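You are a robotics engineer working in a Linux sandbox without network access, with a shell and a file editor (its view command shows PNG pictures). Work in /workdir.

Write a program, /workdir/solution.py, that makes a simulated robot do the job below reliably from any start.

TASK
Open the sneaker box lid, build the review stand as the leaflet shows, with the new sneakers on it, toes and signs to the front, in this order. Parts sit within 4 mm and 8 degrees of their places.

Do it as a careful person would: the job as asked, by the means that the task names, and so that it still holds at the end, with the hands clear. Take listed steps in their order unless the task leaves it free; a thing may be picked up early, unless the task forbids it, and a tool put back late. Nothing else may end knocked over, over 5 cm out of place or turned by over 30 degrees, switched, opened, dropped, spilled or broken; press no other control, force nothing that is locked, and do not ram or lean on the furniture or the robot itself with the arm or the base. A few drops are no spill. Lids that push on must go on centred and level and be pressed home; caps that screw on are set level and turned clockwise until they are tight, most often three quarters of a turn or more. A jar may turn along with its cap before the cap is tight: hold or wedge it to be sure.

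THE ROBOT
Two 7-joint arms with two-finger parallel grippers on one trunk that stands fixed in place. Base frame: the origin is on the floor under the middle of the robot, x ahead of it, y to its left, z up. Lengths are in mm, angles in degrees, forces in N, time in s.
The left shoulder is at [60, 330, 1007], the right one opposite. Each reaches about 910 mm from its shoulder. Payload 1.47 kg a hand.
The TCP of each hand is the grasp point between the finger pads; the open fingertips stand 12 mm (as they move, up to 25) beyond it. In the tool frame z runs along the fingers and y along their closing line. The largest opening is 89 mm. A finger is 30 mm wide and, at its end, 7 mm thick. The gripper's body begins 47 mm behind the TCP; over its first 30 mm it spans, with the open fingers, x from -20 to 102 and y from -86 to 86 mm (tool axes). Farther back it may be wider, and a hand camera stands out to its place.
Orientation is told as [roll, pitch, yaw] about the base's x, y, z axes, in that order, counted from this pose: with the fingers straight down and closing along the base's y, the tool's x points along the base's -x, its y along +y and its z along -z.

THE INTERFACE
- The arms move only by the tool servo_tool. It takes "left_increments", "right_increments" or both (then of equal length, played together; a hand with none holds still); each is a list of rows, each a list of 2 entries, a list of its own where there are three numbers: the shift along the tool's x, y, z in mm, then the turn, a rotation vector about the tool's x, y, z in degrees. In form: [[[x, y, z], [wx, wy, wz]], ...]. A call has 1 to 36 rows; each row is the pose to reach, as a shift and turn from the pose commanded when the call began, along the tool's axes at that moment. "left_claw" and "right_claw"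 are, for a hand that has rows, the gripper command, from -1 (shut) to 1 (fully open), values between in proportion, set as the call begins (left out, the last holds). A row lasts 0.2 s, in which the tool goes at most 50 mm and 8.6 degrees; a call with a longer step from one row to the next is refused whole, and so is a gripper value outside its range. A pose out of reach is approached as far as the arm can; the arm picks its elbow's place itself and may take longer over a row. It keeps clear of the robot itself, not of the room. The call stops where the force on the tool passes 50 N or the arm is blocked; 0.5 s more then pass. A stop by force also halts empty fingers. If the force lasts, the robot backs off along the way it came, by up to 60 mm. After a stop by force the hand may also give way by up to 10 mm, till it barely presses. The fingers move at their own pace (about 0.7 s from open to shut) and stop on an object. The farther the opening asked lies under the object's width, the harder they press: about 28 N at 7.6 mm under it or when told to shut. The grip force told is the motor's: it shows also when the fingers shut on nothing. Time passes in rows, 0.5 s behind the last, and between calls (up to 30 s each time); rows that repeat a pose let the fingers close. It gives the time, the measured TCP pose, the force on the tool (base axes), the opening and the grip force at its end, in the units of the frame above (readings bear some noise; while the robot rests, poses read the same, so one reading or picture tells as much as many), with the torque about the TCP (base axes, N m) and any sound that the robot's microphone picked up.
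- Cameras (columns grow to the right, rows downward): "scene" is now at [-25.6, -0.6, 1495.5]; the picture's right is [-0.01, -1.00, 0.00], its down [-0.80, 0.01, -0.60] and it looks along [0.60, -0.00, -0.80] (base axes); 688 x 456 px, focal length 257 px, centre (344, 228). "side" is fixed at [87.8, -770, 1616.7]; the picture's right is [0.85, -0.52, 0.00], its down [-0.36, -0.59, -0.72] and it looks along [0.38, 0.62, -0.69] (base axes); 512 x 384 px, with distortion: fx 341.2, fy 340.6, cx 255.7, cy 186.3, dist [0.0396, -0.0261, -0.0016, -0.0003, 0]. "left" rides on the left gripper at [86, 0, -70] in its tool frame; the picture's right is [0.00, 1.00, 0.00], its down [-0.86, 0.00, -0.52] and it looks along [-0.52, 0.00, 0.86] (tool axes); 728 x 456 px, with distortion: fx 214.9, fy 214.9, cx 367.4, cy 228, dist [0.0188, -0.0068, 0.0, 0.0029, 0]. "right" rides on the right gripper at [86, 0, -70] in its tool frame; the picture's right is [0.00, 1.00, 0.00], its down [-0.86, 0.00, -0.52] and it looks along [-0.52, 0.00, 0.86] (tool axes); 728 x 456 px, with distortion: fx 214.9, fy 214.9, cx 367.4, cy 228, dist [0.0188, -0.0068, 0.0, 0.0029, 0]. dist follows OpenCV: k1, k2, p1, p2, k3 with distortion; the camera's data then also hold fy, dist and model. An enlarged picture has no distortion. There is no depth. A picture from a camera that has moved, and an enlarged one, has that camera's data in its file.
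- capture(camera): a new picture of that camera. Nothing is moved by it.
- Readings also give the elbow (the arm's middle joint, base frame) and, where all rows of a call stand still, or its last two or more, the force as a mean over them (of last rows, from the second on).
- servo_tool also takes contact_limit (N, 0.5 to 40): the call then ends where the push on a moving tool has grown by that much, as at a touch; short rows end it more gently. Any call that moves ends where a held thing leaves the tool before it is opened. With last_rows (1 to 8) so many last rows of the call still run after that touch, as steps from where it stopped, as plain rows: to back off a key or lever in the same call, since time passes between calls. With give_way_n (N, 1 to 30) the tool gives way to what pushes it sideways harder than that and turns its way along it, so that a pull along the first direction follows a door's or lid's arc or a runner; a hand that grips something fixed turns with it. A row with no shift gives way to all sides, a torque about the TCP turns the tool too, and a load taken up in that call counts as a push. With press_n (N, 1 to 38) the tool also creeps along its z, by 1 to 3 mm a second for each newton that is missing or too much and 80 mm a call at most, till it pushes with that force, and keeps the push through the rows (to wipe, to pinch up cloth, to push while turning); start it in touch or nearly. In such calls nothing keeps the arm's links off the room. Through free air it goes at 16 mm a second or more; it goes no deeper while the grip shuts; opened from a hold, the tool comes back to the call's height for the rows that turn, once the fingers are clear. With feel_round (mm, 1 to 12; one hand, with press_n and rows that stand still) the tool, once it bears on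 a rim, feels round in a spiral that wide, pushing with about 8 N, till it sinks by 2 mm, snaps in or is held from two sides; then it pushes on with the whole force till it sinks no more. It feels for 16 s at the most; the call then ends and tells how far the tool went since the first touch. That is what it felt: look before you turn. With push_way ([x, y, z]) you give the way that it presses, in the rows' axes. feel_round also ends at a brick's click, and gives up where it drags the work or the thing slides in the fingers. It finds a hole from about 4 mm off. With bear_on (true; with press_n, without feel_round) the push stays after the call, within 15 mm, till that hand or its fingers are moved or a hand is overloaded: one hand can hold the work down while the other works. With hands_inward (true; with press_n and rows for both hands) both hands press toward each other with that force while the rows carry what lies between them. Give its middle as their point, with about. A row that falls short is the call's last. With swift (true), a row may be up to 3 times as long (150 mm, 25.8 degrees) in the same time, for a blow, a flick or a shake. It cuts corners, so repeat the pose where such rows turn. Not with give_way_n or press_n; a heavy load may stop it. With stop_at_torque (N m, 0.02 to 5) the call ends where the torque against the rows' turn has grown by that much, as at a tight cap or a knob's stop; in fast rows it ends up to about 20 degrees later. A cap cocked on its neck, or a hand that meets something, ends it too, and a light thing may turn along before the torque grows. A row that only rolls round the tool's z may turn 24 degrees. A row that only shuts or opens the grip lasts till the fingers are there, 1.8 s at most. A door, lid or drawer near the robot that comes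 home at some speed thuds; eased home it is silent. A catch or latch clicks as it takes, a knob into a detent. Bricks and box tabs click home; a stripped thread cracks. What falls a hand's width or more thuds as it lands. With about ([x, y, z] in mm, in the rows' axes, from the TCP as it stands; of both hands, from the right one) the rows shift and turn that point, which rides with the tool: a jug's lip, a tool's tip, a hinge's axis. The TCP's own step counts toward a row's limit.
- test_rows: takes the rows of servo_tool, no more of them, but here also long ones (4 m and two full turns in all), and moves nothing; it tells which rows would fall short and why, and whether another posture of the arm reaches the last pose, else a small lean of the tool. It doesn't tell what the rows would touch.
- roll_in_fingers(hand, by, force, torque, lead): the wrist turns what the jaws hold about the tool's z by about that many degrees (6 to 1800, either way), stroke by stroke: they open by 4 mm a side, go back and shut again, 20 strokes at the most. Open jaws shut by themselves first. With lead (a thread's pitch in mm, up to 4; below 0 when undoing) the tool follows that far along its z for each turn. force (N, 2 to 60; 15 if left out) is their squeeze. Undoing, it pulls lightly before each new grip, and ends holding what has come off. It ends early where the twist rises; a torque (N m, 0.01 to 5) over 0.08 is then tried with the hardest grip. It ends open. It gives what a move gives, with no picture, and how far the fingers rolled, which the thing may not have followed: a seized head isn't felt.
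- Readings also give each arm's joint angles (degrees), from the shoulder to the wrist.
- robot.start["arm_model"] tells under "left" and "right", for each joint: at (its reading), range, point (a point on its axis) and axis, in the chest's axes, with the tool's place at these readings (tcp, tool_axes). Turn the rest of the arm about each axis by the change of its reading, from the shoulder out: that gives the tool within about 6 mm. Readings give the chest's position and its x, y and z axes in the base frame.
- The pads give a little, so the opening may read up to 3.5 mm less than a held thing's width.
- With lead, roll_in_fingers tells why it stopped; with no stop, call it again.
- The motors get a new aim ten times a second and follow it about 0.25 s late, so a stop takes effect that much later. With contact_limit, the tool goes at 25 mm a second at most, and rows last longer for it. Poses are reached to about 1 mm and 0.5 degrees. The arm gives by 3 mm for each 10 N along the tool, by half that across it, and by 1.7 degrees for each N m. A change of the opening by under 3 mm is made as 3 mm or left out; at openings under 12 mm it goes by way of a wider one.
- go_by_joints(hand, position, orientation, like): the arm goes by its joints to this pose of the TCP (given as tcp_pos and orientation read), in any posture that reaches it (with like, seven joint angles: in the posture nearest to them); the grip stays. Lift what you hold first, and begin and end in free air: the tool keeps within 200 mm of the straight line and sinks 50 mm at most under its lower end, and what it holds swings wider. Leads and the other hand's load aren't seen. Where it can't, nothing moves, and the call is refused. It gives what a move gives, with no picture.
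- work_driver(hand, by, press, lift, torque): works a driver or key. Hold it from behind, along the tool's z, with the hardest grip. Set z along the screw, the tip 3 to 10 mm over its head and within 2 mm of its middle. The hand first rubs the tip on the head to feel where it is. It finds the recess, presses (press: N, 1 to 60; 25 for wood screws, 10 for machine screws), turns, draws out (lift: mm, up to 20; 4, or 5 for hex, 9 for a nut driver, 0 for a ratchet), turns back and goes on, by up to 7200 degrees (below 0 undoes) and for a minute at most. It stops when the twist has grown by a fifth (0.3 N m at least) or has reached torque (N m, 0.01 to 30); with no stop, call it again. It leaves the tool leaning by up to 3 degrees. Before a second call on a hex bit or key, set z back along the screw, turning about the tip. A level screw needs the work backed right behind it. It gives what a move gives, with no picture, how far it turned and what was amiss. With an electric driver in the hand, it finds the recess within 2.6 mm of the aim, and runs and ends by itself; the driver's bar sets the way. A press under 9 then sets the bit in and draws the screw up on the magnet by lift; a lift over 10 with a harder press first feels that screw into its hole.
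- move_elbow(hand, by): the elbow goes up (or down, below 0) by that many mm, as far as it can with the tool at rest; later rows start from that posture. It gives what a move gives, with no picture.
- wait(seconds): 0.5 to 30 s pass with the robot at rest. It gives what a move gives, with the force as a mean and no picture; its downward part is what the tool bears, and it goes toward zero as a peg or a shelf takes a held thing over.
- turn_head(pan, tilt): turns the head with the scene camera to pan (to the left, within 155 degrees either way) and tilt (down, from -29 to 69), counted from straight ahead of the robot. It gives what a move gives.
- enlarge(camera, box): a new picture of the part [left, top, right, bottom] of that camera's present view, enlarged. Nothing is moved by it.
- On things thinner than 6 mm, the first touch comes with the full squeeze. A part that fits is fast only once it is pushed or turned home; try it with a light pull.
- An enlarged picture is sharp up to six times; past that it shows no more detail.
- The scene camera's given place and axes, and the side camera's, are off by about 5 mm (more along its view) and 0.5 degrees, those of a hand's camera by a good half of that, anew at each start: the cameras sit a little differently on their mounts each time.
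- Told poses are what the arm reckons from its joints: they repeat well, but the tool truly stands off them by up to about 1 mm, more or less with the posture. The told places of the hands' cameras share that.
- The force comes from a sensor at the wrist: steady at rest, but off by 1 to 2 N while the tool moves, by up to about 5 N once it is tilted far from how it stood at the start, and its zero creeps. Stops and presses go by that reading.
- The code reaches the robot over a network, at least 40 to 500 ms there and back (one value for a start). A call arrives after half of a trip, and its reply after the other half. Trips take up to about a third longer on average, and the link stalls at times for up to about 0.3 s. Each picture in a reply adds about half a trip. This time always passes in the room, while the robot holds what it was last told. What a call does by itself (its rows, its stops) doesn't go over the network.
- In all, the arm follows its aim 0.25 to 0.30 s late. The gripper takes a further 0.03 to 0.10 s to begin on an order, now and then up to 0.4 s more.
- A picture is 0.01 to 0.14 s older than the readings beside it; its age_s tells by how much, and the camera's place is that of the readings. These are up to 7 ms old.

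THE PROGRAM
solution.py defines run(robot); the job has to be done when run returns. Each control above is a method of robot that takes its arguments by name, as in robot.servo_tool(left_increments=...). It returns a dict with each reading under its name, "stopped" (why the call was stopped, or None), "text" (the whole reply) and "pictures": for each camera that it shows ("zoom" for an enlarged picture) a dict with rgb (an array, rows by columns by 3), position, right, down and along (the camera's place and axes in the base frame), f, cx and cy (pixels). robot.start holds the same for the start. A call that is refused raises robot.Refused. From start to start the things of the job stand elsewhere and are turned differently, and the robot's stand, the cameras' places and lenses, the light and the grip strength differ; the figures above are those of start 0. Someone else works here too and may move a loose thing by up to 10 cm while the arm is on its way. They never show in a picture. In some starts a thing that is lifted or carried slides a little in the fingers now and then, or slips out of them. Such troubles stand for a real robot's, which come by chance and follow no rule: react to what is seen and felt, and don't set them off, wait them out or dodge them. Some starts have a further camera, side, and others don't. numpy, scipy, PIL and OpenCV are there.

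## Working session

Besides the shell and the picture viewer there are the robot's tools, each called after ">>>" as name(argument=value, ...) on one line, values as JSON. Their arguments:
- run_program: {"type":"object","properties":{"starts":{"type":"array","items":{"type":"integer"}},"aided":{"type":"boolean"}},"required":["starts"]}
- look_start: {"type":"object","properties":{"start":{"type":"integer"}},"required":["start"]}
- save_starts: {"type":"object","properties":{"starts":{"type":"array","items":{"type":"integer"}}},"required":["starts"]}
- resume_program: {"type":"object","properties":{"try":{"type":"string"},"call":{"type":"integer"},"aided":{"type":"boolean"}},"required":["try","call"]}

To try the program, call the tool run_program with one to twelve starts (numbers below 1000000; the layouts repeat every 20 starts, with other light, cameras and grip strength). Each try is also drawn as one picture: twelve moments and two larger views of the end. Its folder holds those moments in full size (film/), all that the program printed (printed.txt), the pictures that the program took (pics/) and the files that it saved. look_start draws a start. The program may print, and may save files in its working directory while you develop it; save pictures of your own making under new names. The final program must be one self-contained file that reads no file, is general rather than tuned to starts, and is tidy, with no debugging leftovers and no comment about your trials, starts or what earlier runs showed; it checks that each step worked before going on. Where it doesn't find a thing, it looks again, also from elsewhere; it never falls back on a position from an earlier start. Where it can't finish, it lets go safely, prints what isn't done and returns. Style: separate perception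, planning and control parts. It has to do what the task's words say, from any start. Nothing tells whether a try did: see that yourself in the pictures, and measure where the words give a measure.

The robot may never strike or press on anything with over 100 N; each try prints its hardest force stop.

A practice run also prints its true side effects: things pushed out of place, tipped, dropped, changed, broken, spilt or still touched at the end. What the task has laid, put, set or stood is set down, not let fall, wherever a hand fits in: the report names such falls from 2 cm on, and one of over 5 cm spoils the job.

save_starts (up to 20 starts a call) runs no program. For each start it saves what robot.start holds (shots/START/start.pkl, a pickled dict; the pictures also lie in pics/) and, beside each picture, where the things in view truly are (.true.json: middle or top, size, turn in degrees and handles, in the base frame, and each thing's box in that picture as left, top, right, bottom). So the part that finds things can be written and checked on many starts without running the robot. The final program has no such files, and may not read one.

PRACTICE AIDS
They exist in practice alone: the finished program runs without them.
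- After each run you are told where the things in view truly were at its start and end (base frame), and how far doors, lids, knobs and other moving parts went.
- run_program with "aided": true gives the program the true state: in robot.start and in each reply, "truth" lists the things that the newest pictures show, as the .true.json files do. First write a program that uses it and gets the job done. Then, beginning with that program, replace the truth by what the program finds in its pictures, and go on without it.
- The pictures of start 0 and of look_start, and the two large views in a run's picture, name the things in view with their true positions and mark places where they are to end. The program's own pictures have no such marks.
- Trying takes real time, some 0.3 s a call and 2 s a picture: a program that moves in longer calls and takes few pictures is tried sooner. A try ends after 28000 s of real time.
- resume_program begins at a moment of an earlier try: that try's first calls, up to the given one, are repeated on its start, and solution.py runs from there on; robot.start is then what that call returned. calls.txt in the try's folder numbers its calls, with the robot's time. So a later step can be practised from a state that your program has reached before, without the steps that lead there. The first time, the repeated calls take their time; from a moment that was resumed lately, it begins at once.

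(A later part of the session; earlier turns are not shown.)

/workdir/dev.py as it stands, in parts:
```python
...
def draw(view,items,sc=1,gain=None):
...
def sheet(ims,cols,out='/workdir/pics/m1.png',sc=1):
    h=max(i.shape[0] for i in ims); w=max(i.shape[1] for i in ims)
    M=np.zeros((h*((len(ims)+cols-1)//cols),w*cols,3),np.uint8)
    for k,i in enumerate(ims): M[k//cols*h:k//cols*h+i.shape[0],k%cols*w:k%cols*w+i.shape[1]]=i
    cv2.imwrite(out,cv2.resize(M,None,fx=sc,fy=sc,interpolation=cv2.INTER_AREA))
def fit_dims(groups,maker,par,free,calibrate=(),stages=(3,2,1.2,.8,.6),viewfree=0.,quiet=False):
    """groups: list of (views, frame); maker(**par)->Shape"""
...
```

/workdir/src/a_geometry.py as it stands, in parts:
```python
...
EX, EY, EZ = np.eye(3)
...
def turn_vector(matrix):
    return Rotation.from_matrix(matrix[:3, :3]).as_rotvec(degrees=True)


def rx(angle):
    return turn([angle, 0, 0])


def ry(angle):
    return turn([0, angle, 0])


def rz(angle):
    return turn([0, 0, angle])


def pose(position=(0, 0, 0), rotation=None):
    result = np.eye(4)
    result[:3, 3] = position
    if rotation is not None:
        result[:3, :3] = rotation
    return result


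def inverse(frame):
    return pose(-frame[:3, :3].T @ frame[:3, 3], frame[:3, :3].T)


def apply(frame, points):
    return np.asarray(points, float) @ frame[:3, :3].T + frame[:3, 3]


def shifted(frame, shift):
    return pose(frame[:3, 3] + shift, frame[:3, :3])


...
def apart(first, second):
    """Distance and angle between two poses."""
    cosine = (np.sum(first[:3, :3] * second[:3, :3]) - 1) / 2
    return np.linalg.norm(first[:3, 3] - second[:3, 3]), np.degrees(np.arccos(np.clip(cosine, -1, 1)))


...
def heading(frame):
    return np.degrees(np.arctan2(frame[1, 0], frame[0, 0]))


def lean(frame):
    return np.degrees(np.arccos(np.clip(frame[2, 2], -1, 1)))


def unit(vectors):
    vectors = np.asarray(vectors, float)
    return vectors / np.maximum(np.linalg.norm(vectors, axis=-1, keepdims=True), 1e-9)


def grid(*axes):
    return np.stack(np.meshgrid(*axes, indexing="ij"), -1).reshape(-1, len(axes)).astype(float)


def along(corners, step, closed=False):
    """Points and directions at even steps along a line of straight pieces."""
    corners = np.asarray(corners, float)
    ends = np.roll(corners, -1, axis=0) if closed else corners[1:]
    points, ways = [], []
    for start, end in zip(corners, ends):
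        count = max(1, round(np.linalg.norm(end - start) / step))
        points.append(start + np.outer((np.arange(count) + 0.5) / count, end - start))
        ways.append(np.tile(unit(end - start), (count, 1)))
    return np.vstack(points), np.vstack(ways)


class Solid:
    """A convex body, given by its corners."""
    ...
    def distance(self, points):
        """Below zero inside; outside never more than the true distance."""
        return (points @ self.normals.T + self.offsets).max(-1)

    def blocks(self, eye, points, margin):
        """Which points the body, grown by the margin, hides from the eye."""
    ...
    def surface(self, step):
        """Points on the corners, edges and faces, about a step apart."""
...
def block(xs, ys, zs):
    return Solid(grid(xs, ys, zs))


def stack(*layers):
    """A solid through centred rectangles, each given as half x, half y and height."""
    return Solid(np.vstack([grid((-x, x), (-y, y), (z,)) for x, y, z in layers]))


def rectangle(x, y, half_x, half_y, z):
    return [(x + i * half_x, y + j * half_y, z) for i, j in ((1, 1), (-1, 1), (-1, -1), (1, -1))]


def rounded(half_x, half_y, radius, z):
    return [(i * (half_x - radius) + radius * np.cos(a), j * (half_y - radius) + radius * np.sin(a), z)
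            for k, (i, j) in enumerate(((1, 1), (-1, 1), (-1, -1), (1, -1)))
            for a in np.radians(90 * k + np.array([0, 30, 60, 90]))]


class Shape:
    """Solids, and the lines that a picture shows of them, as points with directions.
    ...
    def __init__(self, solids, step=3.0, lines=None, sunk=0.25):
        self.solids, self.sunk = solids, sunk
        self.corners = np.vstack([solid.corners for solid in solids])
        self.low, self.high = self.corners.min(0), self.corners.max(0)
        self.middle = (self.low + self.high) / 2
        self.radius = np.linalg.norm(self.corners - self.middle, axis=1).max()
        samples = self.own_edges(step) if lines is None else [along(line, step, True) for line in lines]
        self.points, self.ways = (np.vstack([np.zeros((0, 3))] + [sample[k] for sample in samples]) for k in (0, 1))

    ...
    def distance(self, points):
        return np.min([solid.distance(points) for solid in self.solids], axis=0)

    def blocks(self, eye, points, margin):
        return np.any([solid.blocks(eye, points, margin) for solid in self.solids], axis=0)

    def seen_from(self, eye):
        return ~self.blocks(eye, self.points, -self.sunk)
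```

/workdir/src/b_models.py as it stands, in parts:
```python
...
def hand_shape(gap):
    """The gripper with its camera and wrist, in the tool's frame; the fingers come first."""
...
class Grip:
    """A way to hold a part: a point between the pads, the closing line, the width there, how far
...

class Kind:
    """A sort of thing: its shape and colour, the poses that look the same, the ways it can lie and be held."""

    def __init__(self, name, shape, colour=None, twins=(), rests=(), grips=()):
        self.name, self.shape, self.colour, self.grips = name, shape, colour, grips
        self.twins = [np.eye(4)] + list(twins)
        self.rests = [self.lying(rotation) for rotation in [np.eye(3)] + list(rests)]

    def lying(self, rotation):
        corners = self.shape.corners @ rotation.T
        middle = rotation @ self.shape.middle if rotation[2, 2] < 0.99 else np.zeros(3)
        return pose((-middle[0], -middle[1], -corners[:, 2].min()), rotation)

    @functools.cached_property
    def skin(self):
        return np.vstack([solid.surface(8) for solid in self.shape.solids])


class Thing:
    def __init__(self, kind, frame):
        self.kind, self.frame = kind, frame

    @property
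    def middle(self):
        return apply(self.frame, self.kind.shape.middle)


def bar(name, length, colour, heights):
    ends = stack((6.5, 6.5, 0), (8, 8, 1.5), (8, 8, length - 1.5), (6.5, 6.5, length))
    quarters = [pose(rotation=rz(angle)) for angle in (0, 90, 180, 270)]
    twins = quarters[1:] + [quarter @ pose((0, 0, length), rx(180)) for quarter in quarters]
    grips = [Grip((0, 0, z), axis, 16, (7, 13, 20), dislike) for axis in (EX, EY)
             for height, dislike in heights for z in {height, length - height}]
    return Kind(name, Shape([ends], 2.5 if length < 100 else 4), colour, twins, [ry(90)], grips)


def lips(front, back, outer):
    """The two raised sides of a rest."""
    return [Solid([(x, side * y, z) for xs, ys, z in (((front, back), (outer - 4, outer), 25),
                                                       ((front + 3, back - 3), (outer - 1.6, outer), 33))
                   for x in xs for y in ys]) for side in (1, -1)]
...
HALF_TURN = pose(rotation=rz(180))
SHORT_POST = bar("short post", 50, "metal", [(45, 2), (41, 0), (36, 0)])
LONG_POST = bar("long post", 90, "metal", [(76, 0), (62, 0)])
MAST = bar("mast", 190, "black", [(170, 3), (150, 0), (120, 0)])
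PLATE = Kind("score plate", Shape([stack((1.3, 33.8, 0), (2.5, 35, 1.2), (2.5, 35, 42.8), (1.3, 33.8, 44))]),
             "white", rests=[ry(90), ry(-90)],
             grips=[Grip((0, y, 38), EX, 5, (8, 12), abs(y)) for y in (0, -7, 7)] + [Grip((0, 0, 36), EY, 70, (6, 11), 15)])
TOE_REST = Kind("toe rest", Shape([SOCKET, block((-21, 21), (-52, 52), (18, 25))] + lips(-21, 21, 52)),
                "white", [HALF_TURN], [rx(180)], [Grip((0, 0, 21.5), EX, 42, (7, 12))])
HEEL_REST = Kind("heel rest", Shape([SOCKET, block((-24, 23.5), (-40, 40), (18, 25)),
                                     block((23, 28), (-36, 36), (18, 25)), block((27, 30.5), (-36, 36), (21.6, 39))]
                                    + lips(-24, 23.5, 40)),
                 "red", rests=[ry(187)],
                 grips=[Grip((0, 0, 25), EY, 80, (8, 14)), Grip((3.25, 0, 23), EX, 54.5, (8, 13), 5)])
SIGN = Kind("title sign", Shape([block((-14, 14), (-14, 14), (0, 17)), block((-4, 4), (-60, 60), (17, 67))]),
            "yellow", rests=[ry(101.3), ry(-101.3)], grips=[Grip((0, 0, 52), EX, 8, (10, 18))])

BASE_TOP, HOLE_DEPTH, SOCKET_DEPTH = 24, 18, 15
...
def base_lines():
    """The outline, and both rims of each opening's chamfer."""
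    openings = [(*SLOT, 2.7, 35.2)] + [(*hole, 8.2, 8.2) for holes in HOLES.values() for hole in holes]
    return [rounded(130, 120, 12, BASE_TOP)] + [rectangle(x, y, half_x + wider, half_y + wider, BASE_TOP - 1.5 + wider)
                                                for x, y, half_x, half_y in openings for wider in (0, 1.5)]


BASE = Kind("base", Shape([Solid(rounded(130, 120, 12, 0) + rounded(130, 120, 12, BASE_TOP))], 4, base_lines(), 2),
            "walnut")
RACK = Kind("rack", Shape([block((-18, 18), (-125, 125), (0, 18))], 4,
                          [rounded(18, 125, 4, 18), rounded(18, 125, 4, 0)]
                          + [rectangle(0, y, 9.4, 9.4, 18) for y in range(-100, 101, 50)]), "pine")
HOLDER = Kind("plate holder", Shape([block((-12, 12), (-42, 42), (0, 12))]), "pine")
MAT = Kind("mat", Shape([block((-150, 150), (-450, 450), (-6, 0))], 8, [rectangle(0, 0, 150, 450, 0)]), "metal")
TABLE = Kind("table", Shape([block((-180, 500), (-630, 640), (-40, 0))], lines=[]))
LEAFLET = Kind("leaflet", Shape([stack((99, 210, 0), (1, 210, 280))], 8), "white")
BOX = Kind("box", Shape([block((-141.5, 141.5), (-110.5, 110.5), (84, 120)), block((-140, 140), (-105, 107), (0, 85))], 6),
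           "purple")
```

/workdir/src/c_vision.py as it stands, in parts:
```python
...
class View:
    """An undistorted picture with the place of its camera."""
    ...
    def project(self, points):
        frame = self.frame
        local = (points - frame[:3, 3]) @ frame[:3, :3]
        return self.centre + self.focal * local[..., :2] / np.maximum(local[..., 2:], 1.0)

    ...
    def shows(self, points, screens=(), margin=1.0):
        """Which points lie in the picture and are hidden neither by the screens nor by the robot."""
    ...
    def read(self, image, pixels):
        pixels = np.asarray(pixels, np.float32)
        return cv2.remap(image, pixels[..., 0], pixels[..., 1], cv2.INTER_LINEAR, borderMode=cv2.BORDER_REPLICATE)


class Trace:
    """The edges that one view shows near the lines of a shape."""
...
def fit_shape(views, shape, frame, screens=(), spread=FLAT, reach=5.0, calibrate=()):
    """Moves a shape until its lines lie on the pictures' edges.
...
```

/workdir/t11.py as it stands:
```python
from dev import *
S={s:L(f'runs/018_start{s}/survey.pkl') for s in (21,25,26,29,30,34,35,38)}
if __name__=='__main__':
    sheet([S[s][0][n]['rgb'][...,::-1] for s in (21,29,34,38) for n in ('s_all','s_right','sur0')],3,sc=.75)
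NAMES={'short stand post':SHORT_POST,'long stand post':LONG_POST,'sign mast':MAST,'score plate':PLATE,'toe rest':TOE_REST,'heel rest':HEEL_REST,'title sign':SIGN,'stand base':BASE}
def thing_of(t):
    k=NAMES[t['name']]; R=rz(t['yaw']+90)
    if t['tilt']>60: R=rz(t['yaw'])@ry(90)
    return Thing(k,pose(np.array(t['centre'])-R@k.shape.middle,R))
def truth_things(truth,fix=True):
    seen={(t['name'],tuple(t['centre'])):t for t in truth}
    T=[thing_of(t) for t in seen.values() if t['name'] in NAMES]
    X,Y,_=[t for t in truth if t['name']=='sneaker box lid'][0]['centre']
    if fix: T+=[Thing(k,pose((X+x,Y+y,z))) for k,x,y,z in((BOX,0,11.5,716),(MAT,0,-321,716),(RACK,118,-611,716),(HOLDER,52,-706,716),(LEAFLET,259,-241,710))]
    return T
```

View /workdir/pics/m1.png

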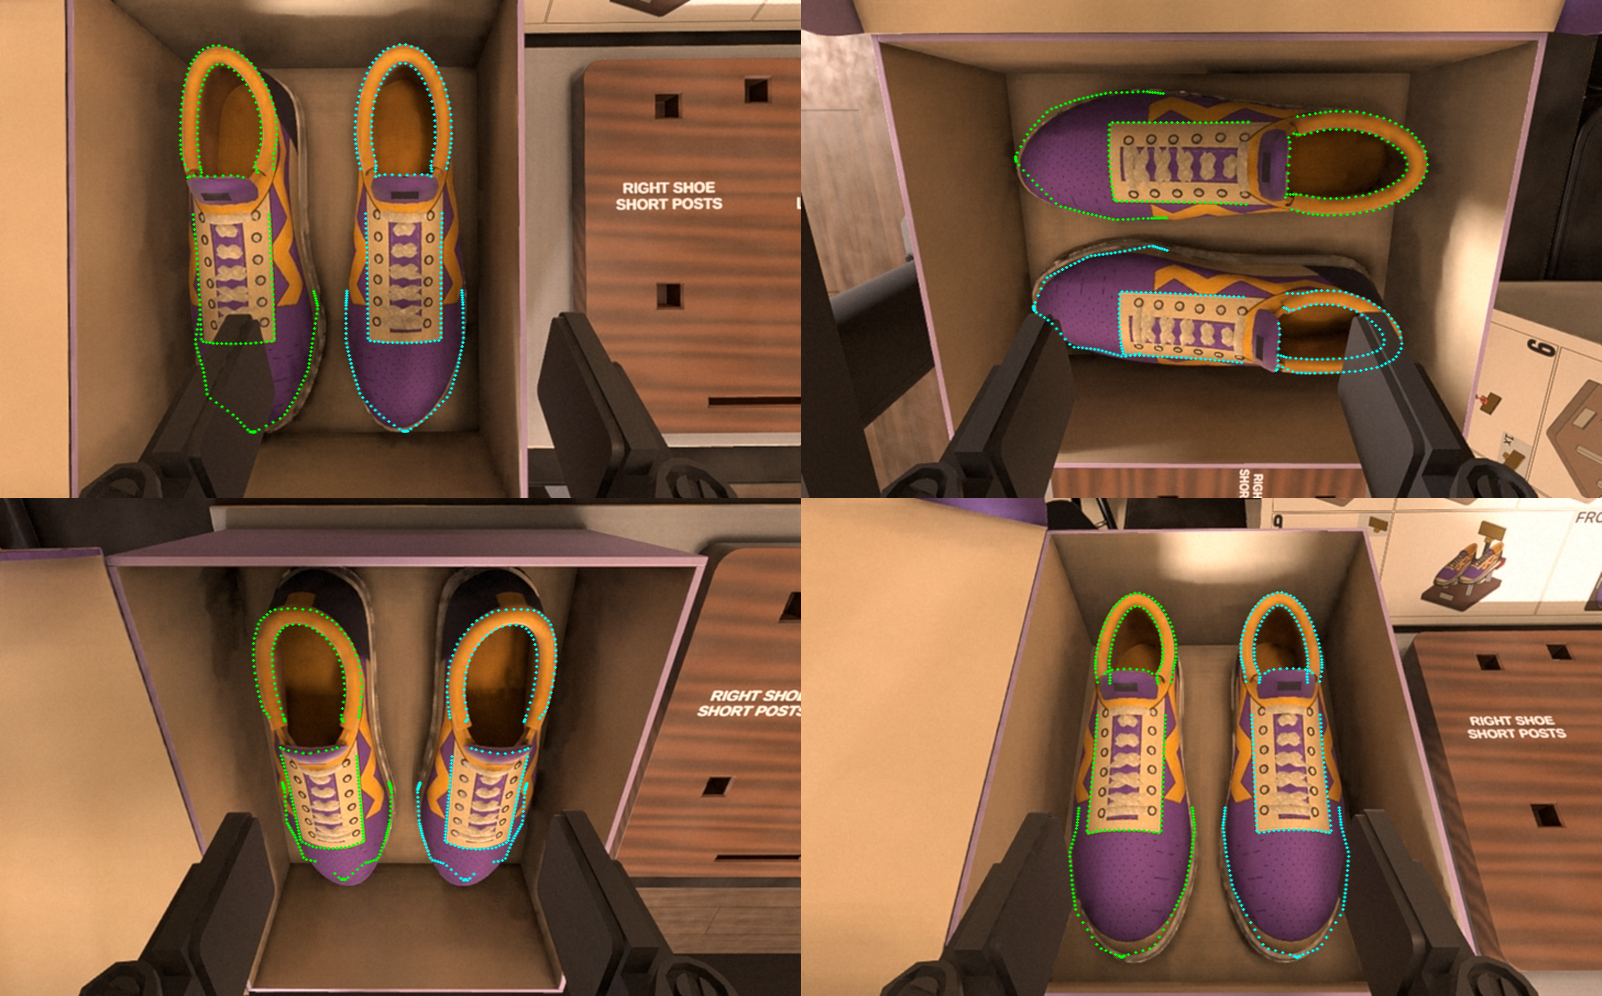

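```bash
cd /workdir && python3 - <<'E'
s=open('src/a_geometry.py').read()
s=s.replace('''def along(corners, step, closed=False):
    """Points and directions at even steps along a line of straight pieces."""
    corners = np.asarray(corners, float)
    ends = np.roll(corners, -1, axis=0) if closed else corners[1:]
    points, ways = [], []
    for start, end in zip(corners, ends):''','''def along(corners, step):
    """Points and directions at even steps along a line of straight pieces."""
    corners = np.asarray(corners, float)
    points, ways = [], []
    for start, end in zip(corners, corners[1:]):''')
s=s.replace('''((1, 1), (-1, 1), (-1, -1), (1, -1))]


def rounded(half_x, half_y, radius, z):
    return [(i * (half_x - radius) + radius * np.cos(a), j * (half_y - radius) + radius * np.sin(a), z)
            for k, (i, j) in enumerate(((1, 1), (-1, 1), (-1, -1), (1, -1)))
            for a in np.radians(90 * k + np.array([0, 30, 60, 90]))]
''','''((1, 1), (-1, 1), (-1, -1), (1, -1), (1, 1))]


def rounded(half_x, half_y, radius, z):
    line = [(i * (half_x - radius) + radius * np.cos(a), j * (half_y - radius) + radius * np.sin(a), z)
            for k, (i, j) in enumerate(((1, 1), (-1, 1), (-1, -1), (1, -1)))
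            for a in np.radians(90 * k + np.array([0, 30, 60, 90]))]
    return line + line[:1]


def mirrored(half):
    """A line, or a set of corners, continued on the other side of y = 0."""
    return [(x, -y, z) for x, y, z in half[::-1] if y] + list(half)
''')
s=s.replace('[along(line, step, True) for line in lines]','[along(line, step) for line in lines]')
s=s.replace('''    def seen_from(self, eye):
        return ~self.blocks(eye, self.points, -self.sunk)
''','''    def seen_from(self, eye, points=None):
        return ~self.blocks(eye, self.points if points is None else points, -self.sunk)


def joined(members):
    """One shape out of several, each given with its pose."""
    whole = Shape([Solid(apply(frame, solid.corners)) for shape, frame in members for solid in shape.solids],
                  lines=[], sunk=max(shape.sunk for shape, _ in members))
    whole.points = np.vstack([apply(frame, shape.points) for shape, frame in members])
    whole.ways = np.vstack([shape.ways @ frame[:3, :3].T for shape, frame in members])
    return whole
''')
open('src/a_geometry.py','w').write(s)

s=open('src/b_models.py').read()
a=s.index('class Kind:'); b=s.index('class Thing:')
s=s[:a]+'''class Kind:
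    """A sort of thing. Twins are poses that are the same to the job; likes have the same outline
    but show the ink, a patch of print, elsewhere."""

    def __init__(self, name, shape, colours=(), twins=(), grips=(), likes=(), ink=None):
        self.name, self.shape, self.colours, self.grips, self.ink = name, shape, colours, grips, ink
        self.twins, self.likes = [np.eye(4), *twins], [np.eye(4), *likes]

    @functools.cached_property
    def skin(self):
        return np.vstack([solid.surface(max(8, self.shape.radius / 12)) for solid in self.shape.solids])

    @functools.cached_property
    def steady(self):
        """The ways that it lies safely on a level top, as poses over the origin."""
        filling = grid(*(np.linspace(low, high, 42)[1::2] for low, high in zip(self.shape.low, self.shape.high)))
        centre = filling[self.shape.distance(filling) < 0].mean(0)
        hull, ups = Solid(self.shape.corners), []
        for normal in hull.normals[np.argsort(hull.normals[:, 2])]:
            sideways = np.linalg.svd(normal[None])[2][1:]
            pulls = normal + 0.12 * np.vstack([sideways, -sideways])
            falls = -(hull.normals @ centre + hull.offsets) / np.maximum(pulls @ hull.normals.T, 1e-9)
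            known = any((twin[:3, :3] @ up) @ normal < -0.99 for twin in self.twins for up in ups)
            if np.all(hull.normals[falls.argmin(1)] @ normal > 0.999) and not known:
                ups.append(-normal)
        return [self.lying(up) for up in ups]

    @functools.cached_property
    def rests(self):
        """The poses in which it may be found, upright first."""
        return [np.eye(4)] + [rest for rest in self.steady if lean(rest) > 1]

    def lying(self, up):
        if up[2] > 0.999:
            return np.eye(4)
        rotation = Rotation.align_vectors([EZ], [up])[0].as_matrix()
        return pose((*-(rotation @ self.shape.middle)[:2], -(self.shape.corners @ up).min()), rotation)


'''+s[b:]
s=s.replace('''        return apply(self.frame, self.kind.shape.middle)
''','''        return apply(self.frame, self.kind.shape.middle)

    @property
    def corners(self):
        return apply(self.frame, self.kind.shape.corners)
''')
s=s.replace('colour, twins, [ry(90)], grips)','[colour], twins, grips)')
s=s.replace('''             "white", rests=[ry(90), ry(-90)],
             grips=[''','''             ["white"], likes=[HALF_TURN, pose((0, 0, 44), rx(180)), pose((0, 0, 44), ry(180))],
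             ink=grid([-2.6], range(-18, 19), range(25, 37, 2)),
             grips=[''')
s=s.replace('"white", [HALF_TURN], [rx(180)], [Grip','["white"], [HALF_TURN], [Grip')
s=s.replace('"red", rests=[ry(187)],','["red"],')
s=s.replace('''"yellow", rests=[ry(101.3), ry(-101.3)], grips=[Grip((0, 0, 52), EX, 8, (10, 18))])''','''["yellow"], likes=[HALF_TURN], ink=grid([-4.1], range(-48, 49, 2), range(40, 57, 2)),
            grips=[Grip((0, 0, 52), EX, 8, (10, 18))])

SHOE_SOLIDS = [[(-124, 8, 6), (-124, 8, 28), (-100, 30, 0), (-100, 30, 30), (-95, 12, 50), (-48, 43, 0), (-48, 42, 28),
                (-55, 23, 57), (-55, 6, 66), (26, 23, 66), (26, 6, 81), (26, 35, 0), (26, 35, 28)],
               [(26, 35, 0), (26, 35, 28), (26, 24, 65), (85, 32, 0), (85, 32, 28), (80, 28, 70), (112, 21, 0),
                (112, 21, 28), (124, 6, 0), (124, 6, 28), (113, 8, 84)],
               [(26, 19, 66), (42, 19, 66), (33, 17, 87), (42, 15, 90)]]
SHOE_LINES = [[(-54.7, 0, 63.5), (-54.7, 11.6, 62), (-54.7, 22.3, 56.3), (-30, 22.3, 58), (0, 22.3, 61.6), (23, 22.5, 65.2)],
              [(113.1, 0, 83.6), (111.5, 9.6, 81.1), (105.2, 17.8, 76.8), (94.4, 24.1, 71.6), (81.2, 27.7, 68),
               (66.4, 28.2, 67.8), (54, 26.6, 68)],
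              [(105, 0, 79.9), (103.1, 6.2, 77.5), (97.1, 11.8, 73.5), (88.4, 16.3, 69.8), (77.8, 18.5, 67), (64.5, 18.8, 67),
               (54, 17, 68.5)],
              [(40.6, 0, 90.5), (41, 11.9, 88.8)]]
SHOE = Kind("sneaker", Shape([Solid(mirrored(half)) for half in SHOE_SOLIDS], 3, [mirrored(half) for half in SHOE_LINES], 7),
            ["purple", "yellow"])''')
a=s.index('BASE = Kind("base"')
s=s[:a]+'''BASE = Kind("base", Shape([Solid(rounded(130, 120, 12, 0) + rounded(130, 120, 12, BASE_TOP))], 4, base_lines(), 2),
            ["walnut"])
MAT = Kind("work board", Shape([block((-150, 150), (-450, 450), (-6, 0))], 8, [rectangle(0, 0, 150, 450, 0)]))
RACK = Kind("rack", Shape([block((100, 136), (-415, -165), (0, 18)), block((40, 64), (-427, -343), (0, 12))], 4,
                          [rectangle(118, -290, 18, 125, 18), rectangle(52, -385, 12, 42, 12)]
                          + [rectangle(118, y, 9.4, 9.4, 18) for y in range(-390, -189, 50)]))
BOARD = Kind("work board", joined([(MAT.shape, np.eye(4)), (RACK.shape, np.eye(4))]))
TABLE = Kind("table", Shape([block((-185, 700), (-640, 650), (-46, -6))], lines=[]))
CLUTTER = Kind("what stands behind", Shape([block((355, 700), (-640, 650), (-6, 200))], lines=[]))
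LEAFLET = Kind("leaflet", Shape([stack((99, 210, 0), (1, 210, 280))], 8), ["white"])
BOX = Kind("box", Shape([block((-141.5, 141.5), (-110.5, 110.5), (84, 120)), block((-138, 138), (-105.5, 110.5), (0, 85))], 6),
           ["purple"])
OPEN_BOX = Kind("open box", Shape([block((-138, 138), (-105.5, 110.5), (0, 3))]
                                  + [block((-138, 138), (y, y + 2.5), (0, 119)) for y in (-105.5, 108)]
                                  + [block((x, x + 2.5), (-105.5, 110.5), (0, 119)) for x in (-138, 135.5)], 5,
                                  [rectangle(0, 2.5, 138 - thinner, 108 - thinner, 119) for thinner in (0, 2.5)]))
HINGE, LID_OPEN = np.array([0, 110.5, 120]), 165
LID = Kind("lid", Shape([block((-141.5, 141.5), (-221, 0), (-36, 0))], 6,
                        [[(141.5, -10, -36), (141.5, -221, -36), (-141.5, -221, -36), (-141.5, -10, -36)]]))
'''
open('src/b_models.py','w').write(s)
E
cat > src/d_search.py <<'E'


# ======================================================================================
# Perception: the search for things, and what is known of them
# ======================================================================================

COLOURS = {  # least and most of log(red / green), log(blue / green) and log(green)
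    "metal": ((-0.05, -0.30, 3.0), (0.24, 0.05, 6.0)),
    "black": ((-0.05, -0.22, 3.0), (0.20, 0.05, 4.5)),
    "white": ((-0.05, -0.24, 4.8), (0.20, 0.05, 6.0)),
    "red": ((0.42, -0.40, 3.0), (2.00, 0.10, 5.3)),
    "yellow": ((-0.05, -2.00, 4.3), (0.50, -0.42, 6.0)),
    "purple": ((0.05, 0.08, 3.0), (0.70, 0.90, 5.4)),
    "walnut": ((0.17, -0.38, 4.1), (0.45, -0.10, 5.0)),
}


def likeness(level, colours):
    """How well each pixel matches one of the colours, from 0 to 1."""
    values = np.stack([level[..., 0] - level[..., 1], level[..., 2] - level[..., 1], level[..., 1]], -1)
    matches = [np.exp(-np.sum(((values - np.clip(values, *COLOURS[name])) / [0.06, 0.06, 0.2]) ** 2, -1))
               for name in colours]
    return np.max(matches, axis=0).astype(np.float32) if colours else np.ones(level.shape[:-1], np.float32)


class Evidence:
    """What a view tells at a coarse grain: edges by their direction, and likeness to a kind's colours.

    What the robot or a known thing covers, and what lies outside the picture, tells nothing.
    """

    WAYS, UNKNOWN = 12, 0.3

    def __init__(self, view, kind, place, grain, known):
        self.view, self.kind = view, kind
        self.shrink = min(1.0, 2.5 / (grain * view.scale(place)))
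        self.grain = max(grain * view.scale(place) * self.shrink, 1.5)
        level = cv2.resize(view.level, None, fx=self.shrink, fy=self.shrink, interpolation=cv2.INTER_AREA)
        self.size = np.array(level.shape[1::-1])
        covered = self.covered(known)
        self.layers = np.concatenate([self.edges(level, covered), likeness(level, kind.colours)[None]])
        self.layers[:-1, covered] = np.maximum(self.layers[:-1, covered], self.UNKNOWN)
        self.layers[-1, covered] = 0.6
        self.busy = self.layers[:-1].max(0) * ~covered

    def pixels(self, points):
        return (self.view.project(points) + 0.5) * self.shrink - 0.5

    def covered(self, known):
        mask = np.zeros(self.size[::-1], np.uint8)
        for shape, frame in [(thing.kind.shape, thing.frame) for thing in known if thing.kind not in BELOW] + self.view.own:
            for solid in shape.solids:
                outline = cv2.convexHull(np.clip(self.pixels(apply(frame, solid.corners)), -9000, 9000).astype(np.int32))
                cv2.fillConvexPoly(mask, outline, 1)
        for thing in known:
            if thing.kind in BELOW:
                shape = thing.kind.shape
                for middle, way in zip(apply(thing.frame, shape.points), shape.ways @ thing.frame[:3, :3].T):
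                    ends = np.clip(self.pixels(np.array([middle - 4 * way, middle + 4 * way])), -9000, 9000)
                    cv2.line(mask, *(end.round().astype(int).tolist() for end in ends), 1)
        mask = cv2.dilate(mask, np.ones((int(self.grain) + 2,) * 2, np.uint8))
        mask[[0, -1]] = mask[:, [0, -1]] = 1
        return mask > 0

    def edges(self, level, covered):
        slope_x, slope_y = (cv2.Sobel(level, cv2.CV_32F, *order, scale=0.125) for order in ((1, 0), (0, 1)))
        plain, crossed = (slope_x ** 2 - slope_y ** 2).sum(-1), 2 * (slope_x * slope_y).sum(-1)
        strength, angle = np.hypot(plain, crossed) ** 0.5, np.arctan2(crossed, plain) / 2
        here = np.stack(np.meshgrid(*(np.arange(count) for count in self.size)), -1)
        step = np.stack([np.cos(angle), np.sin(angle)], -1)
        crest = strength >= np.maximum(self.view.read(strength, here + step), self.view.read(strength, here - step))
        strength = (crest & ~covered) * strength ** 3 / (strength ** 3 + (1.5 * Trace.FAINT) ** 3)
        disc = cv2.getStructuringElement(cv2.MORPH_ELLIPSE, (2 * round(0.8 * self.grain) + 1,) * 2)
        layers = np.array([cv2.GaussianBlur(cv2.dilate(strength * np.cos(angle - k * np.pi / self.WAYS) ** 12, disc),
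                                            (0, 0), 0.4 * self.grain) for k in range(self.WAYS)])
        return np.maximum(layers - 0.7 * layers.min(0), 0)

    def lookup(self, layer, places, offsets):
        """The layers' values at the offsets from each place."""
        frame = self.view.frame
        local = (((places - frame[:3, 3]) @ frame[:3, :3]).astype(np.float32).T[:, :, None]
                 + (offsets @ frame[:3, :3]).astype(np.float32).T[:, None])
        scale = np.float32(self.view.focal * self.shrink) / np.maximum(local[2], 1)
        column, row = (np.clip(local[k] * scale + np.float32((self.view.centre[k] + 0.5) * self.shrink),
                               0, self.size[k] - 1).astype(np.int32) for k in (0, 1))
        return self.layers.ravel()[(layer * self.size[1] + row) * self.size[0] + column]

    def promising(self, places, rest):
        """Which places show edges and the right colour nearby, or can't be seen."""
        middle = apply(rest, self.kind.shape.middle)
        span = 2 * int(0.4 * self.kind.shape.radius * self.view.scale(places.mean(0)) * self.shrink) + 3
        tint = cv2.blur(self.layers[-1], (span // 2 + 1,) * 2)
        busy = cv2.dilate(np.maximum(self.busy, self.layers[:-1].min(0) >= self.UNKNOWN), np.ones((span, span)))
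        return self.view.read(((tint > 0.25) & (busy > 0.4)).astype(np.float32), self.pixels(places + middle)[:, None])[:, 0] > 0.5

    def votes(self, places, frame):
        """For the shape, posed by the frame over each place: edge support, its weight, and colour."""
        shape, there = self.kind.shape, shifted(frame, places.mean(0))
        eye = apply(inverse(there), self.view.eye)
        lines, skin = (np.arange(len(points))[::len(points) // count + 1] for points, count in
                       ((shape.points, 150), (self.kind.skin, 60)))
        lines, skin = lines[shape.seen_from(eye, shape.points[lines])], skin[shape.seen_from(eye, self.kind.skin[skin])]
        points = shape.points[lines]
        ways = self.view.project(apply(there, points + shape.ways[lines])) - self.view.project(apply(there, points))
        lengths = np.linalg.norm(ways, axis=1) / self.view.scale(there[:3, 3])
        layers = np.round(np.arctan2(ways[:, 0], -ways[:, 1]) * self.WAYS / np.pi).astype(np.int32) % self.WAYS
        inner = shape.middle + 0.85 * (self.kind.skin[skin] - shape.middle)
        return (self.lookup(layers, places, apply(frame, points)) @ lengths, lengths.sum(),
                self.lookup(self.WAYS, places, apply(frame, inner)).mean(1))


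def search(evidence, kind, places, rest, headings):
    """The likeliest poses of a thing that rests in this way on one of the places, with their scores."""
    places = places[np.mean([one.promising(places, rest) for one in evidence], axis=0) > 0.7]
    tiles = np.unique(places[:, :2] // max(120, 2 * kind.shape.radius), axis=0, return_inverse=True)[1].ravel()
    found = []
    for tile in (places[tiles == k] for k in set(tiles)):
        for frame in (pose(rotation=rz(angle)) @ rest for angle in headings):
            support, weight, tint = (np.sum(column, axis=0) for column in zip(*(one.votes(tile, frame) for one in evidence)))
            scores = support / (weight + 1) * np.minimum(0.2 + tint / len(evidence), 1)
            found.append((scores.max(), shifted(frame, tile[scores.argmax()])))
    return found


def ink_seen(views, kind, frame, screens):
    """Above zero where the views show print on the kind's patch of ink, below zero where they show none."""
    points, total = apply(frame, kind.ink), 0.0
    for view in views:
        facing = unit(view.eye - points[0]) @ -frame[:3, 0]
        shown = points[view.shows(points, screens)]
        if facing > 0.2 and len(shown) > len(points) / 2:
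            brightness = view.read(view.level, view.project(shown)[None])[0, :, 1]
            total += facing * (min(np.ptp(np.percentile(brightness, [12, 85])), 0.7) - 0.3)
    return total


BELOW = (TABLE, CLUTTER, MAT, RACK, BASE, OPEN_BOX)


class World:
    """The things that have been found, and where they are."""

    def __init__(self):
        self.things = []

    def add(self, kind, frame):
        self.things.append(Thing(kind, frame))
        return self.things[-1]

    def of(self, kind):
        return [thing for thing in self.things if thing.kind is kind]

    def others(self, *skipped):
        return [thing for thing in self.things if thing not in skipped]

    def screens(self, *skipped):
        return [(thing.kind.shape, thing.frame) for thing in self.others(*skipped)
                if thing.kind not in (TABLE, CLUTTER, MAT)]

    def floor(self, spots):
        """The spots, each lifted to the top that a thing would stand on there."""
        places = np.c_[spots, np.full(len(spots), np.nan)]
        for thing in self.things:
            if thing.kind in (TABLE, MAT, BASE, OPEN_BOX):
                slab = thing.kind.shape.solids[0]
                top = thing.frame[2, 3] + slab.corners[:, 2].max()
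                over = slab.distance(apply(inverse(thing.frame), np.c_[spots, np.full(len(spots), top - 1)])) < 0
                places[over, 2] = np.fmax(places[over, 2], top)
        return places[~np.isnan(places[:, 2])]

    def candidates(self, views, kind, places, grain, rests, headings=None):
        """The best few poses of a search that differ from each other."""
        evidence = [Evidence(view, kind, places.mean(0), grain, self.things) for view in views]
        found = []
        for rest in rests:
            upright = [same for same in kind.twins + kind.likes[1:] if np.allclose(rest[2, :3] @ same[:3, :3], rest[2, :3])]
            reach = np.linalg.norm(apply(rest, kind.shape.corners)[:, :2], axis=1).max()
            span = 360 / len(upright)
            turns = np.linspace(0, span, int(span / min(np.degrees(1.8 * grain / reach), 15)) + 1, endpoint=False)
            found += search(evidence, kind, places, rest, turns if headings is None else headings)
        chosen = []
        for score, frame in sorted(found, key=lambda pair: -pair[0]):
            if len(chosen) < 5 and not any(self.alike(kind, frame, other, 4 * grain, 25) for _, other in chosen):
                chosen.append((score, frame))
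        return chosen

    @staticmethod
    def alike(kind, first, second, distance, angle):
        centre = pose(kind.shape.middle)
        return any(np.all(np.array(apart(first @ twin @ centre, second @ centre)) < (distance, angle))
                   for twin in kind.twins)
E
cat > t15.py <<'E'
from t11 import *
import time,sys
for k in (SHORT_POST,LONG_POST,MAST,PLATE,TOE_REST,HEEL_REST,SIGN,SHOE): print(k.name,[r[2,:3].round(2).tolist() for r in k.steady],len(k.shape.points),len(k.skin))
for s in S:
    m={}; V={n:View(p,p['camera'],m) for n,p in S[s][0].items()}; W=World(); T=truth_things(S[s][1],False)
    X,Y,_=[t for t in S[s][1] if t['name']=='sneaker box lid'][0]['centre']
    tr={BOX:(X,Y+11.5),BASE:[t for t in T if t.kind is BASE][0].frame[:2,3],BOARD:(X,Y-321),LEAFLET:(X+259,Y-241)}
    for k,hd,z in ((BOX,range(-30,31,5),716),(BASE,None,716),(BOARD,range(-20,21,2),716),(LEAFLET,range(-30,31,3),710)):
        t0=time.time(); c=W.candidates([V['s_all']],k,grid(range(350,1001,8),range(-400,600,8),[z]),7,[np.eye(4)],hd)
        fits=[fit_shape([V['s_all']],k.shape,f,W.screens(),reach=8) for _,f in c[:3]]
        print(s,k.name,round(time.time()-t0,1),[(round(float(a),2),round(float(f.score),2),*(f.frame[:2,3]-tr[k]).round().tolist(),round(heading(f.frame))) for (a,_),f in zip(c,fits)])
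        f=max(fits,key=lambda f:f.score)
        if k is BOARD: W.add(MAT,f.frame); W.add(RACK,f.frame)
        else: W.add(k,f.frame)
E
sed -i 's/(RACK,118,-611,716),(HOLDER,52,-706,716)/(RACK,0,-321,716)/' t11.py; python3 t15.py
```

```text
short post [[0.0, 0.0, 1.0], [-0.0, -1.0, 0.0]] 164 134
long post [[0.0, 0.0, 1.0], [-0.0, -1.0, 0.0]] 228 194
mast [[-0.0, -1.0, 0.0]] 244 338
score plate [[1.0, 0.0, 0.0], [-1.0, 0.0, 0.0]] 248 223
toe rest [[0.0, 0.0, 1.0], [0.93, 0.0, 0.36], [0.0, 0.0, -1.0]] 368 468
heel rest [[0.0, 0.0, 1.0], [-0.79, 0.0, 0.61], [0.87, 0.0, 0.49], [0.94, 0.0, -0.35], [0.12, 0.0, -0.99]] 430 614
title sign [[0.0, 0.0, 1.0], [0.98, 0.0, -0.2], [-0.98, 0.0, -0.2]] 336 436
sneaker [[0.0, 0.0, 1.0], [-0.07, 0.99, -0.1], [-0.07, -0.99, -0.1], [0.05, 0.89, -0.45], [0.05, -0.89, -0.45], [0.24, 0.0, -0.97]] 168 1093
21 box 0.4 [(0.76, 0.49, 6.0, 14.0, 0), (0.59, 0.25, -54.0, 16.0, 9), (0.5, 0.23, 13.0, -18.0, -11)]
21 base 3.6 [(0.82, 0.7, 3.0, 12.0, 0), (0.72, 0.49, 3.0, 12.0, -180), (0.7, 0.45, 17.0, 3.0, 90)]
21 work board 1.3 [(0.69, 0.53, 1.0, 12.0, 0), (0.65, 0.25, -47.0, 5.0, 4), (0.64, 0.32, -107.0, 350.0, -1)]
21 leaflet 0.6 [(0.81, 0.52, 33.0, 11.0, -1), (0.6, 0.33, 3.0, 14.0, -12), (0.5, 0.27, 36.0, 17.0, 24)]
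25 box 0.3 [(0.79, 0.63, 8.0, -4.0, -1), (0.45, 0.2, -51.0, -17.0, 20), (0.42, 0.2, 13.0, 49.0, 25)]
25 base 1.9 [(0.76, 0.67, 3.0, -4.0, -78), (0.67, 0.41, -4.0, -14.0, 11), (0.64, 0.43, -4.0, -16.0, -168)]
25 work board 1.1 [(0.69, 0.58, 1.0, -4.0, -1), (0.59, 0.37, 2.0, 146.0, -1), (0.59, 0.25, -36.0, -204.0, -7)]
25 leaflet 0.6 [(0.78, 0.52, 31.0, -7.0, -1), (0.6, 0.46, 32.0, 105.0, -1), (0.57, 0.27, 41.0, 138.0, -10)]
26 box 0.3 [(0.76, 0.62, -13.0, 9.0, 0), (0.56, 0.22, -74.0, 1.0, 8), (0.47, 0.22, -10.0, -30.0, -11)]
26 base 2.7 [(0.8, 0.58, -14.0, 9.0, 0), (0.71, 0.5, -27.0, 9.0, 180), (0.7, 0.37, -9.0, -1.0, 90)]
26 work board 1.1 [(0.7, 0.58, -17.0, 14.0, 0), (0.64, 0.32, -51.0, 366.0, 1), (0.63, 0.33, -148.0, 356.0, 4)]
26 leaflet 0.7 [(0.78, 0.56, 6.0, 8.0, -1), (0.55, 0.24, 47.0, 18.0, 20), (0.53, 0.35, -23.0, 14.0, -11)]
29 box 0.3 [(0.78, 0.59, -5.0, -1.0, 1), (0.45, 0.2, -53.0, 5.0, -8), (0.41, 0.17, -26.0, 38.0, 21)]
29 base 2.7 [(0.79, 0.7, -2.0, -2.0, 1), (0.72, 0.56, -15.0, -3.0, -179), (0.7, 0.41, 8.0, -12.0, 90)]
29 work board 1.0 [(0.72, 0.5, -1.0, -6.0, 1), (0.67, 0.31, -59.0, 355.0, -3), (0.66, 0.29, -53.0, -5.0, 5)]
29 leaflet 0.7 [(0.8, 0.56, 29.0, 4.0, 1), (0.64, 0.48, 26.0, 110.0, 2), (0.62, 0.48, 32.0, -107.0, 2)]
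30 box 0.3 [(0.81, 0.46, 3.0, 1.0, 0), (0.54, 0.23, 13.0, -24.0, -9), (0.47, 0.2, 1.0, 45.0, 15)]
30 base 3.0 [(0.8, 0.63, -1.0, -2.0, -177), (0.73, 0.46, -36.0, -4.0, 3), (0.71, 0.41, 8.0, 7.0, -87)]
30 work board 1.2 [(0.66, 0.18, -273.0, 281.0, 15), (0.65, 0.54, -1.0, -6.0, 0), (0.65, 0.33, -177.0, 290.0, 4)]
30 leaflet 0.7 [(0.76, 0.49, 31.0, -2.0, 0), (0.64, 0.43, 33.0, 108.0, -3), (0.61, 0.37, -4.0, -3.0, -11)]
34 box 0.3 [(0.77, 0.46, 5.0, 8.0, 0), (0.5, 0.3, 114.0, 9.0, 1), (0.43, 0.15, -23.0, 40.0, 23)]
34 base 2.6 [(0.81, 0.6, 6.0, 3.0, 0), (0.73, 0.48, 13.0, 3.0, -180), (0.71, 0.34, 28.0, -7.0, 87)]
34 work board 1.1 [(0.67, 0.43, 1.0, 1.0, 0), (0.67, 0.38, -105.0, 312.0, 1), (0.66, 0.4, -105.0, 353.0, 0)]
34 leaflet 0.6 [(0.79, 0.54, 43.0, 4.0, 0), (0.6, 0.43, 42.0, 115.0, 0), (0.54, 0.31, 45.0, 212.0, -4)]
35 box 0.3 [(0.78, 0.59, 5.0, -3.0, 0), (0.58, 0.21, -76.0, -9.0, 8), (0.52, 0.22, -43.0, 9.0, -9)]
35 base 2.2 [(0.81, 0.68, 6.0, -6.0, -1), (0.74, 0.41, 26.0, 3.0, -91), (0.72, 0.53, -9.0, -5.0, 179)]
35 work board 1.1 [(0.73, 0.47, 7.0, -9.0, 1), (0.67, 0.31, -8.0, 205.0, 3), (0.66, 0.33, -99.0, 296.0, 4)]
35 leaflet 0.7 [(0.8, 0.56, 49.0, -6.0, 1), (0.65, 0.4, 64.0, 100.0, -5), (0.64, 0.45, 49.0, -57.0, 0)]
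38 box 0.3 [(0.82, 0.59, 8.0, -2.0, 0), (0.55, 0.23, -66.0, 16.0, 15), (0.49, 0.21, 10.0, 43.0, 15)]
38 base 3.2 [(0.82, 0.66, 7.0, -4.0, 0), (0.72, 0.43, 20.0, -14.0, 90), (0.71, 0.55, -7.0, -4.0, 180)]
38 work board 1.1 [(0.69, 0.43, 3.0, -5.0, 0), (0.66, 0.35, -4.0, 349.0, 3), (0.64, 0.31, -71.0, 349.0, 1)]
38 leaflet 0.6 [(0.83, 0.56, 46.0, 10.0, 1), (0.61, 0.35, 12.0, 9.0, -10), (0.59, 0.45, 45.0, -101.0, 0)]
```

```bash
cd /workdir && cat >> t11.py <<'E'
def calibrated(s):
    T=truth_things(S[s][1]); m={}; V={n:View(p,p['camera'],m) for n,p in S[s][0].items()}; B=[t for t in T if t.kind is BASE][0]
    for n,v in V.items():
        if v.camera!='scene': v.own=[(Shape(hand_shape(88).solids[:5],lines=[]),S[s][0][n]['hands'][v.camera][0])]
    W=World(); c=W.candidates([V['s_all']],BASE,grid(*(np.arange(-32,33,8)+a for a in B.frame[:2,3]),[716]),7,[np.eye(4)],[heading(B.frame)])
    rough=fit_shape([V['s_all']],BASE.shape,c[0][1],reach=8).frame
    f=fit_shape([V[f'cal{i}'] for i in range(3)],BASE.shape,B.frame,spread=(30,30,1,1e-3,1e-3,30),reach=8,calibrate=['right']).frame
    v=V['s_all']; m['scene']=inverse(v.told)@f@inverse(rough)@v.frame
    W.add(BASE,f); M=[t for t in T if t.kind is MAT][0].frame
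    M=fit_shape([V[n] for n in('cal0','cal1','cal2','sur0','sur1')],BOARD.shape,M,[(t.kind.shape,t.frame) for t in T if t.kind not in(MAT,RACK)],reach=5).frame
    g=fit_shape([V['s_right'],V['s_left'],v],joined([(BASE.shape,f),(BOARD.shape,M)]),np.eye(4),[(t.kind.shape,t.frame) for t in T if t.kind not in(MAT,RACK,BASE)],spread=[1e-3]*6,reach=4,calibrate=['scene'])
    for k in (MAT,RACK,TABLE,CLUTTER): W.add(k,M)
    return V,T,W,g
E
cat > t16.py <<'E'
from t11 import *
G=[];ims=[]
for s in S:
    V,T,W,g=calibrated(s); m=V['s_all'].mounts; M=[t for t in T if t.kind is MAT][0].frame
    print(s,round(g.score,2),m['scene'][:3,3],turn_vector(m['scene']),W.of(MAT)[0].frame[:3,3]-M[:3,3])
    Lf=[t for t in T if t.kind is LEAFLET][0]; G.append(([V[n] for n in('s_all','s_left','cal0','cal1','cal2')],Lf.frame))
def mk(x0,z0,x1,z1,y0,y1): return Shape([Solid([(x,y,z) for x,z in((x0,z0),(x1,z1),(90,0)) for y in(y0,y1)])],6,[[(x0,y0,z0),(x1,y0,z1),(x1,y1,z1),(x0,y1,z0),(x0,y0,z0)]])
p=fit_dims(G,mk,dict(x0=-99,z0=2,x1=0,z1=265,y0=-210,y1=210),['x0','z0','x1','z1','y0','y1'],stages=(10,6,3,2,1))
sheet([draw(G[i][0][j],[(mk(**p),G[i][1])]) for i,j in((0,1),(0,3),(3,1),(3,4))],2,sc=.8)
E
python3 t16.py
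```

```text
21 0.68 [4.78 4.05 0.09] [ 0.01  0.35 -0.06] [-0.52  0.22 -0.  ]
25 0.67 [ 0.67  4.1  -2.25] [ 0.04 -0.28 -0.46] [-1.1  -0.03  0.  ]
26 0.62 [-0.58 -6.8   1.26] [ 0.3   0.7  -0.07] [-0.31 -0.88  0.  ]
29 0.66 [-2.44 -4.84  3.96] [-0.15  0.11  0.8 ] [ 0.73 -0.91  0.  ]
30 0.7 [ 3.49 -1.06  8.66] [ 0.   -0.23 -0.03] [-0.8  -0.69  0.  ]
34 0.69 [-0.97  0.68  3.07] [-0.24  0.23 -0.05] [-0.14 -0.33  0.  ]
35 0.69 [ 0.53  3.39 -1.25] [-0.06 -0.39  0.31] [0.56 1.12 0.  ]
38 0.63 [-4.72 -1.98 -2.48] [-0.42 -0.1   0.06] [-1.87  0.91  0.  ]
{'x0': -97.18, 'z0': 3.15, 'x1': 39.39, 'z1': 238.67, 'y0': -211.18, 'y1': 210.28} [0.48 0.56 0.87 0.82 0.74 0.7  0.42 0.5  0.72 0.74 0.69 0.6  0.84 0.62 0.89 0.72 0.72 0.77 0.63 0.77 0.74 0.54 0.91 0.89 0.86 0.54 0.71 1.   0.96
 0.82 0.22 0.1  0.21 0.15 0.16 0.23 0.18 0.36 0.08 0.38]
```

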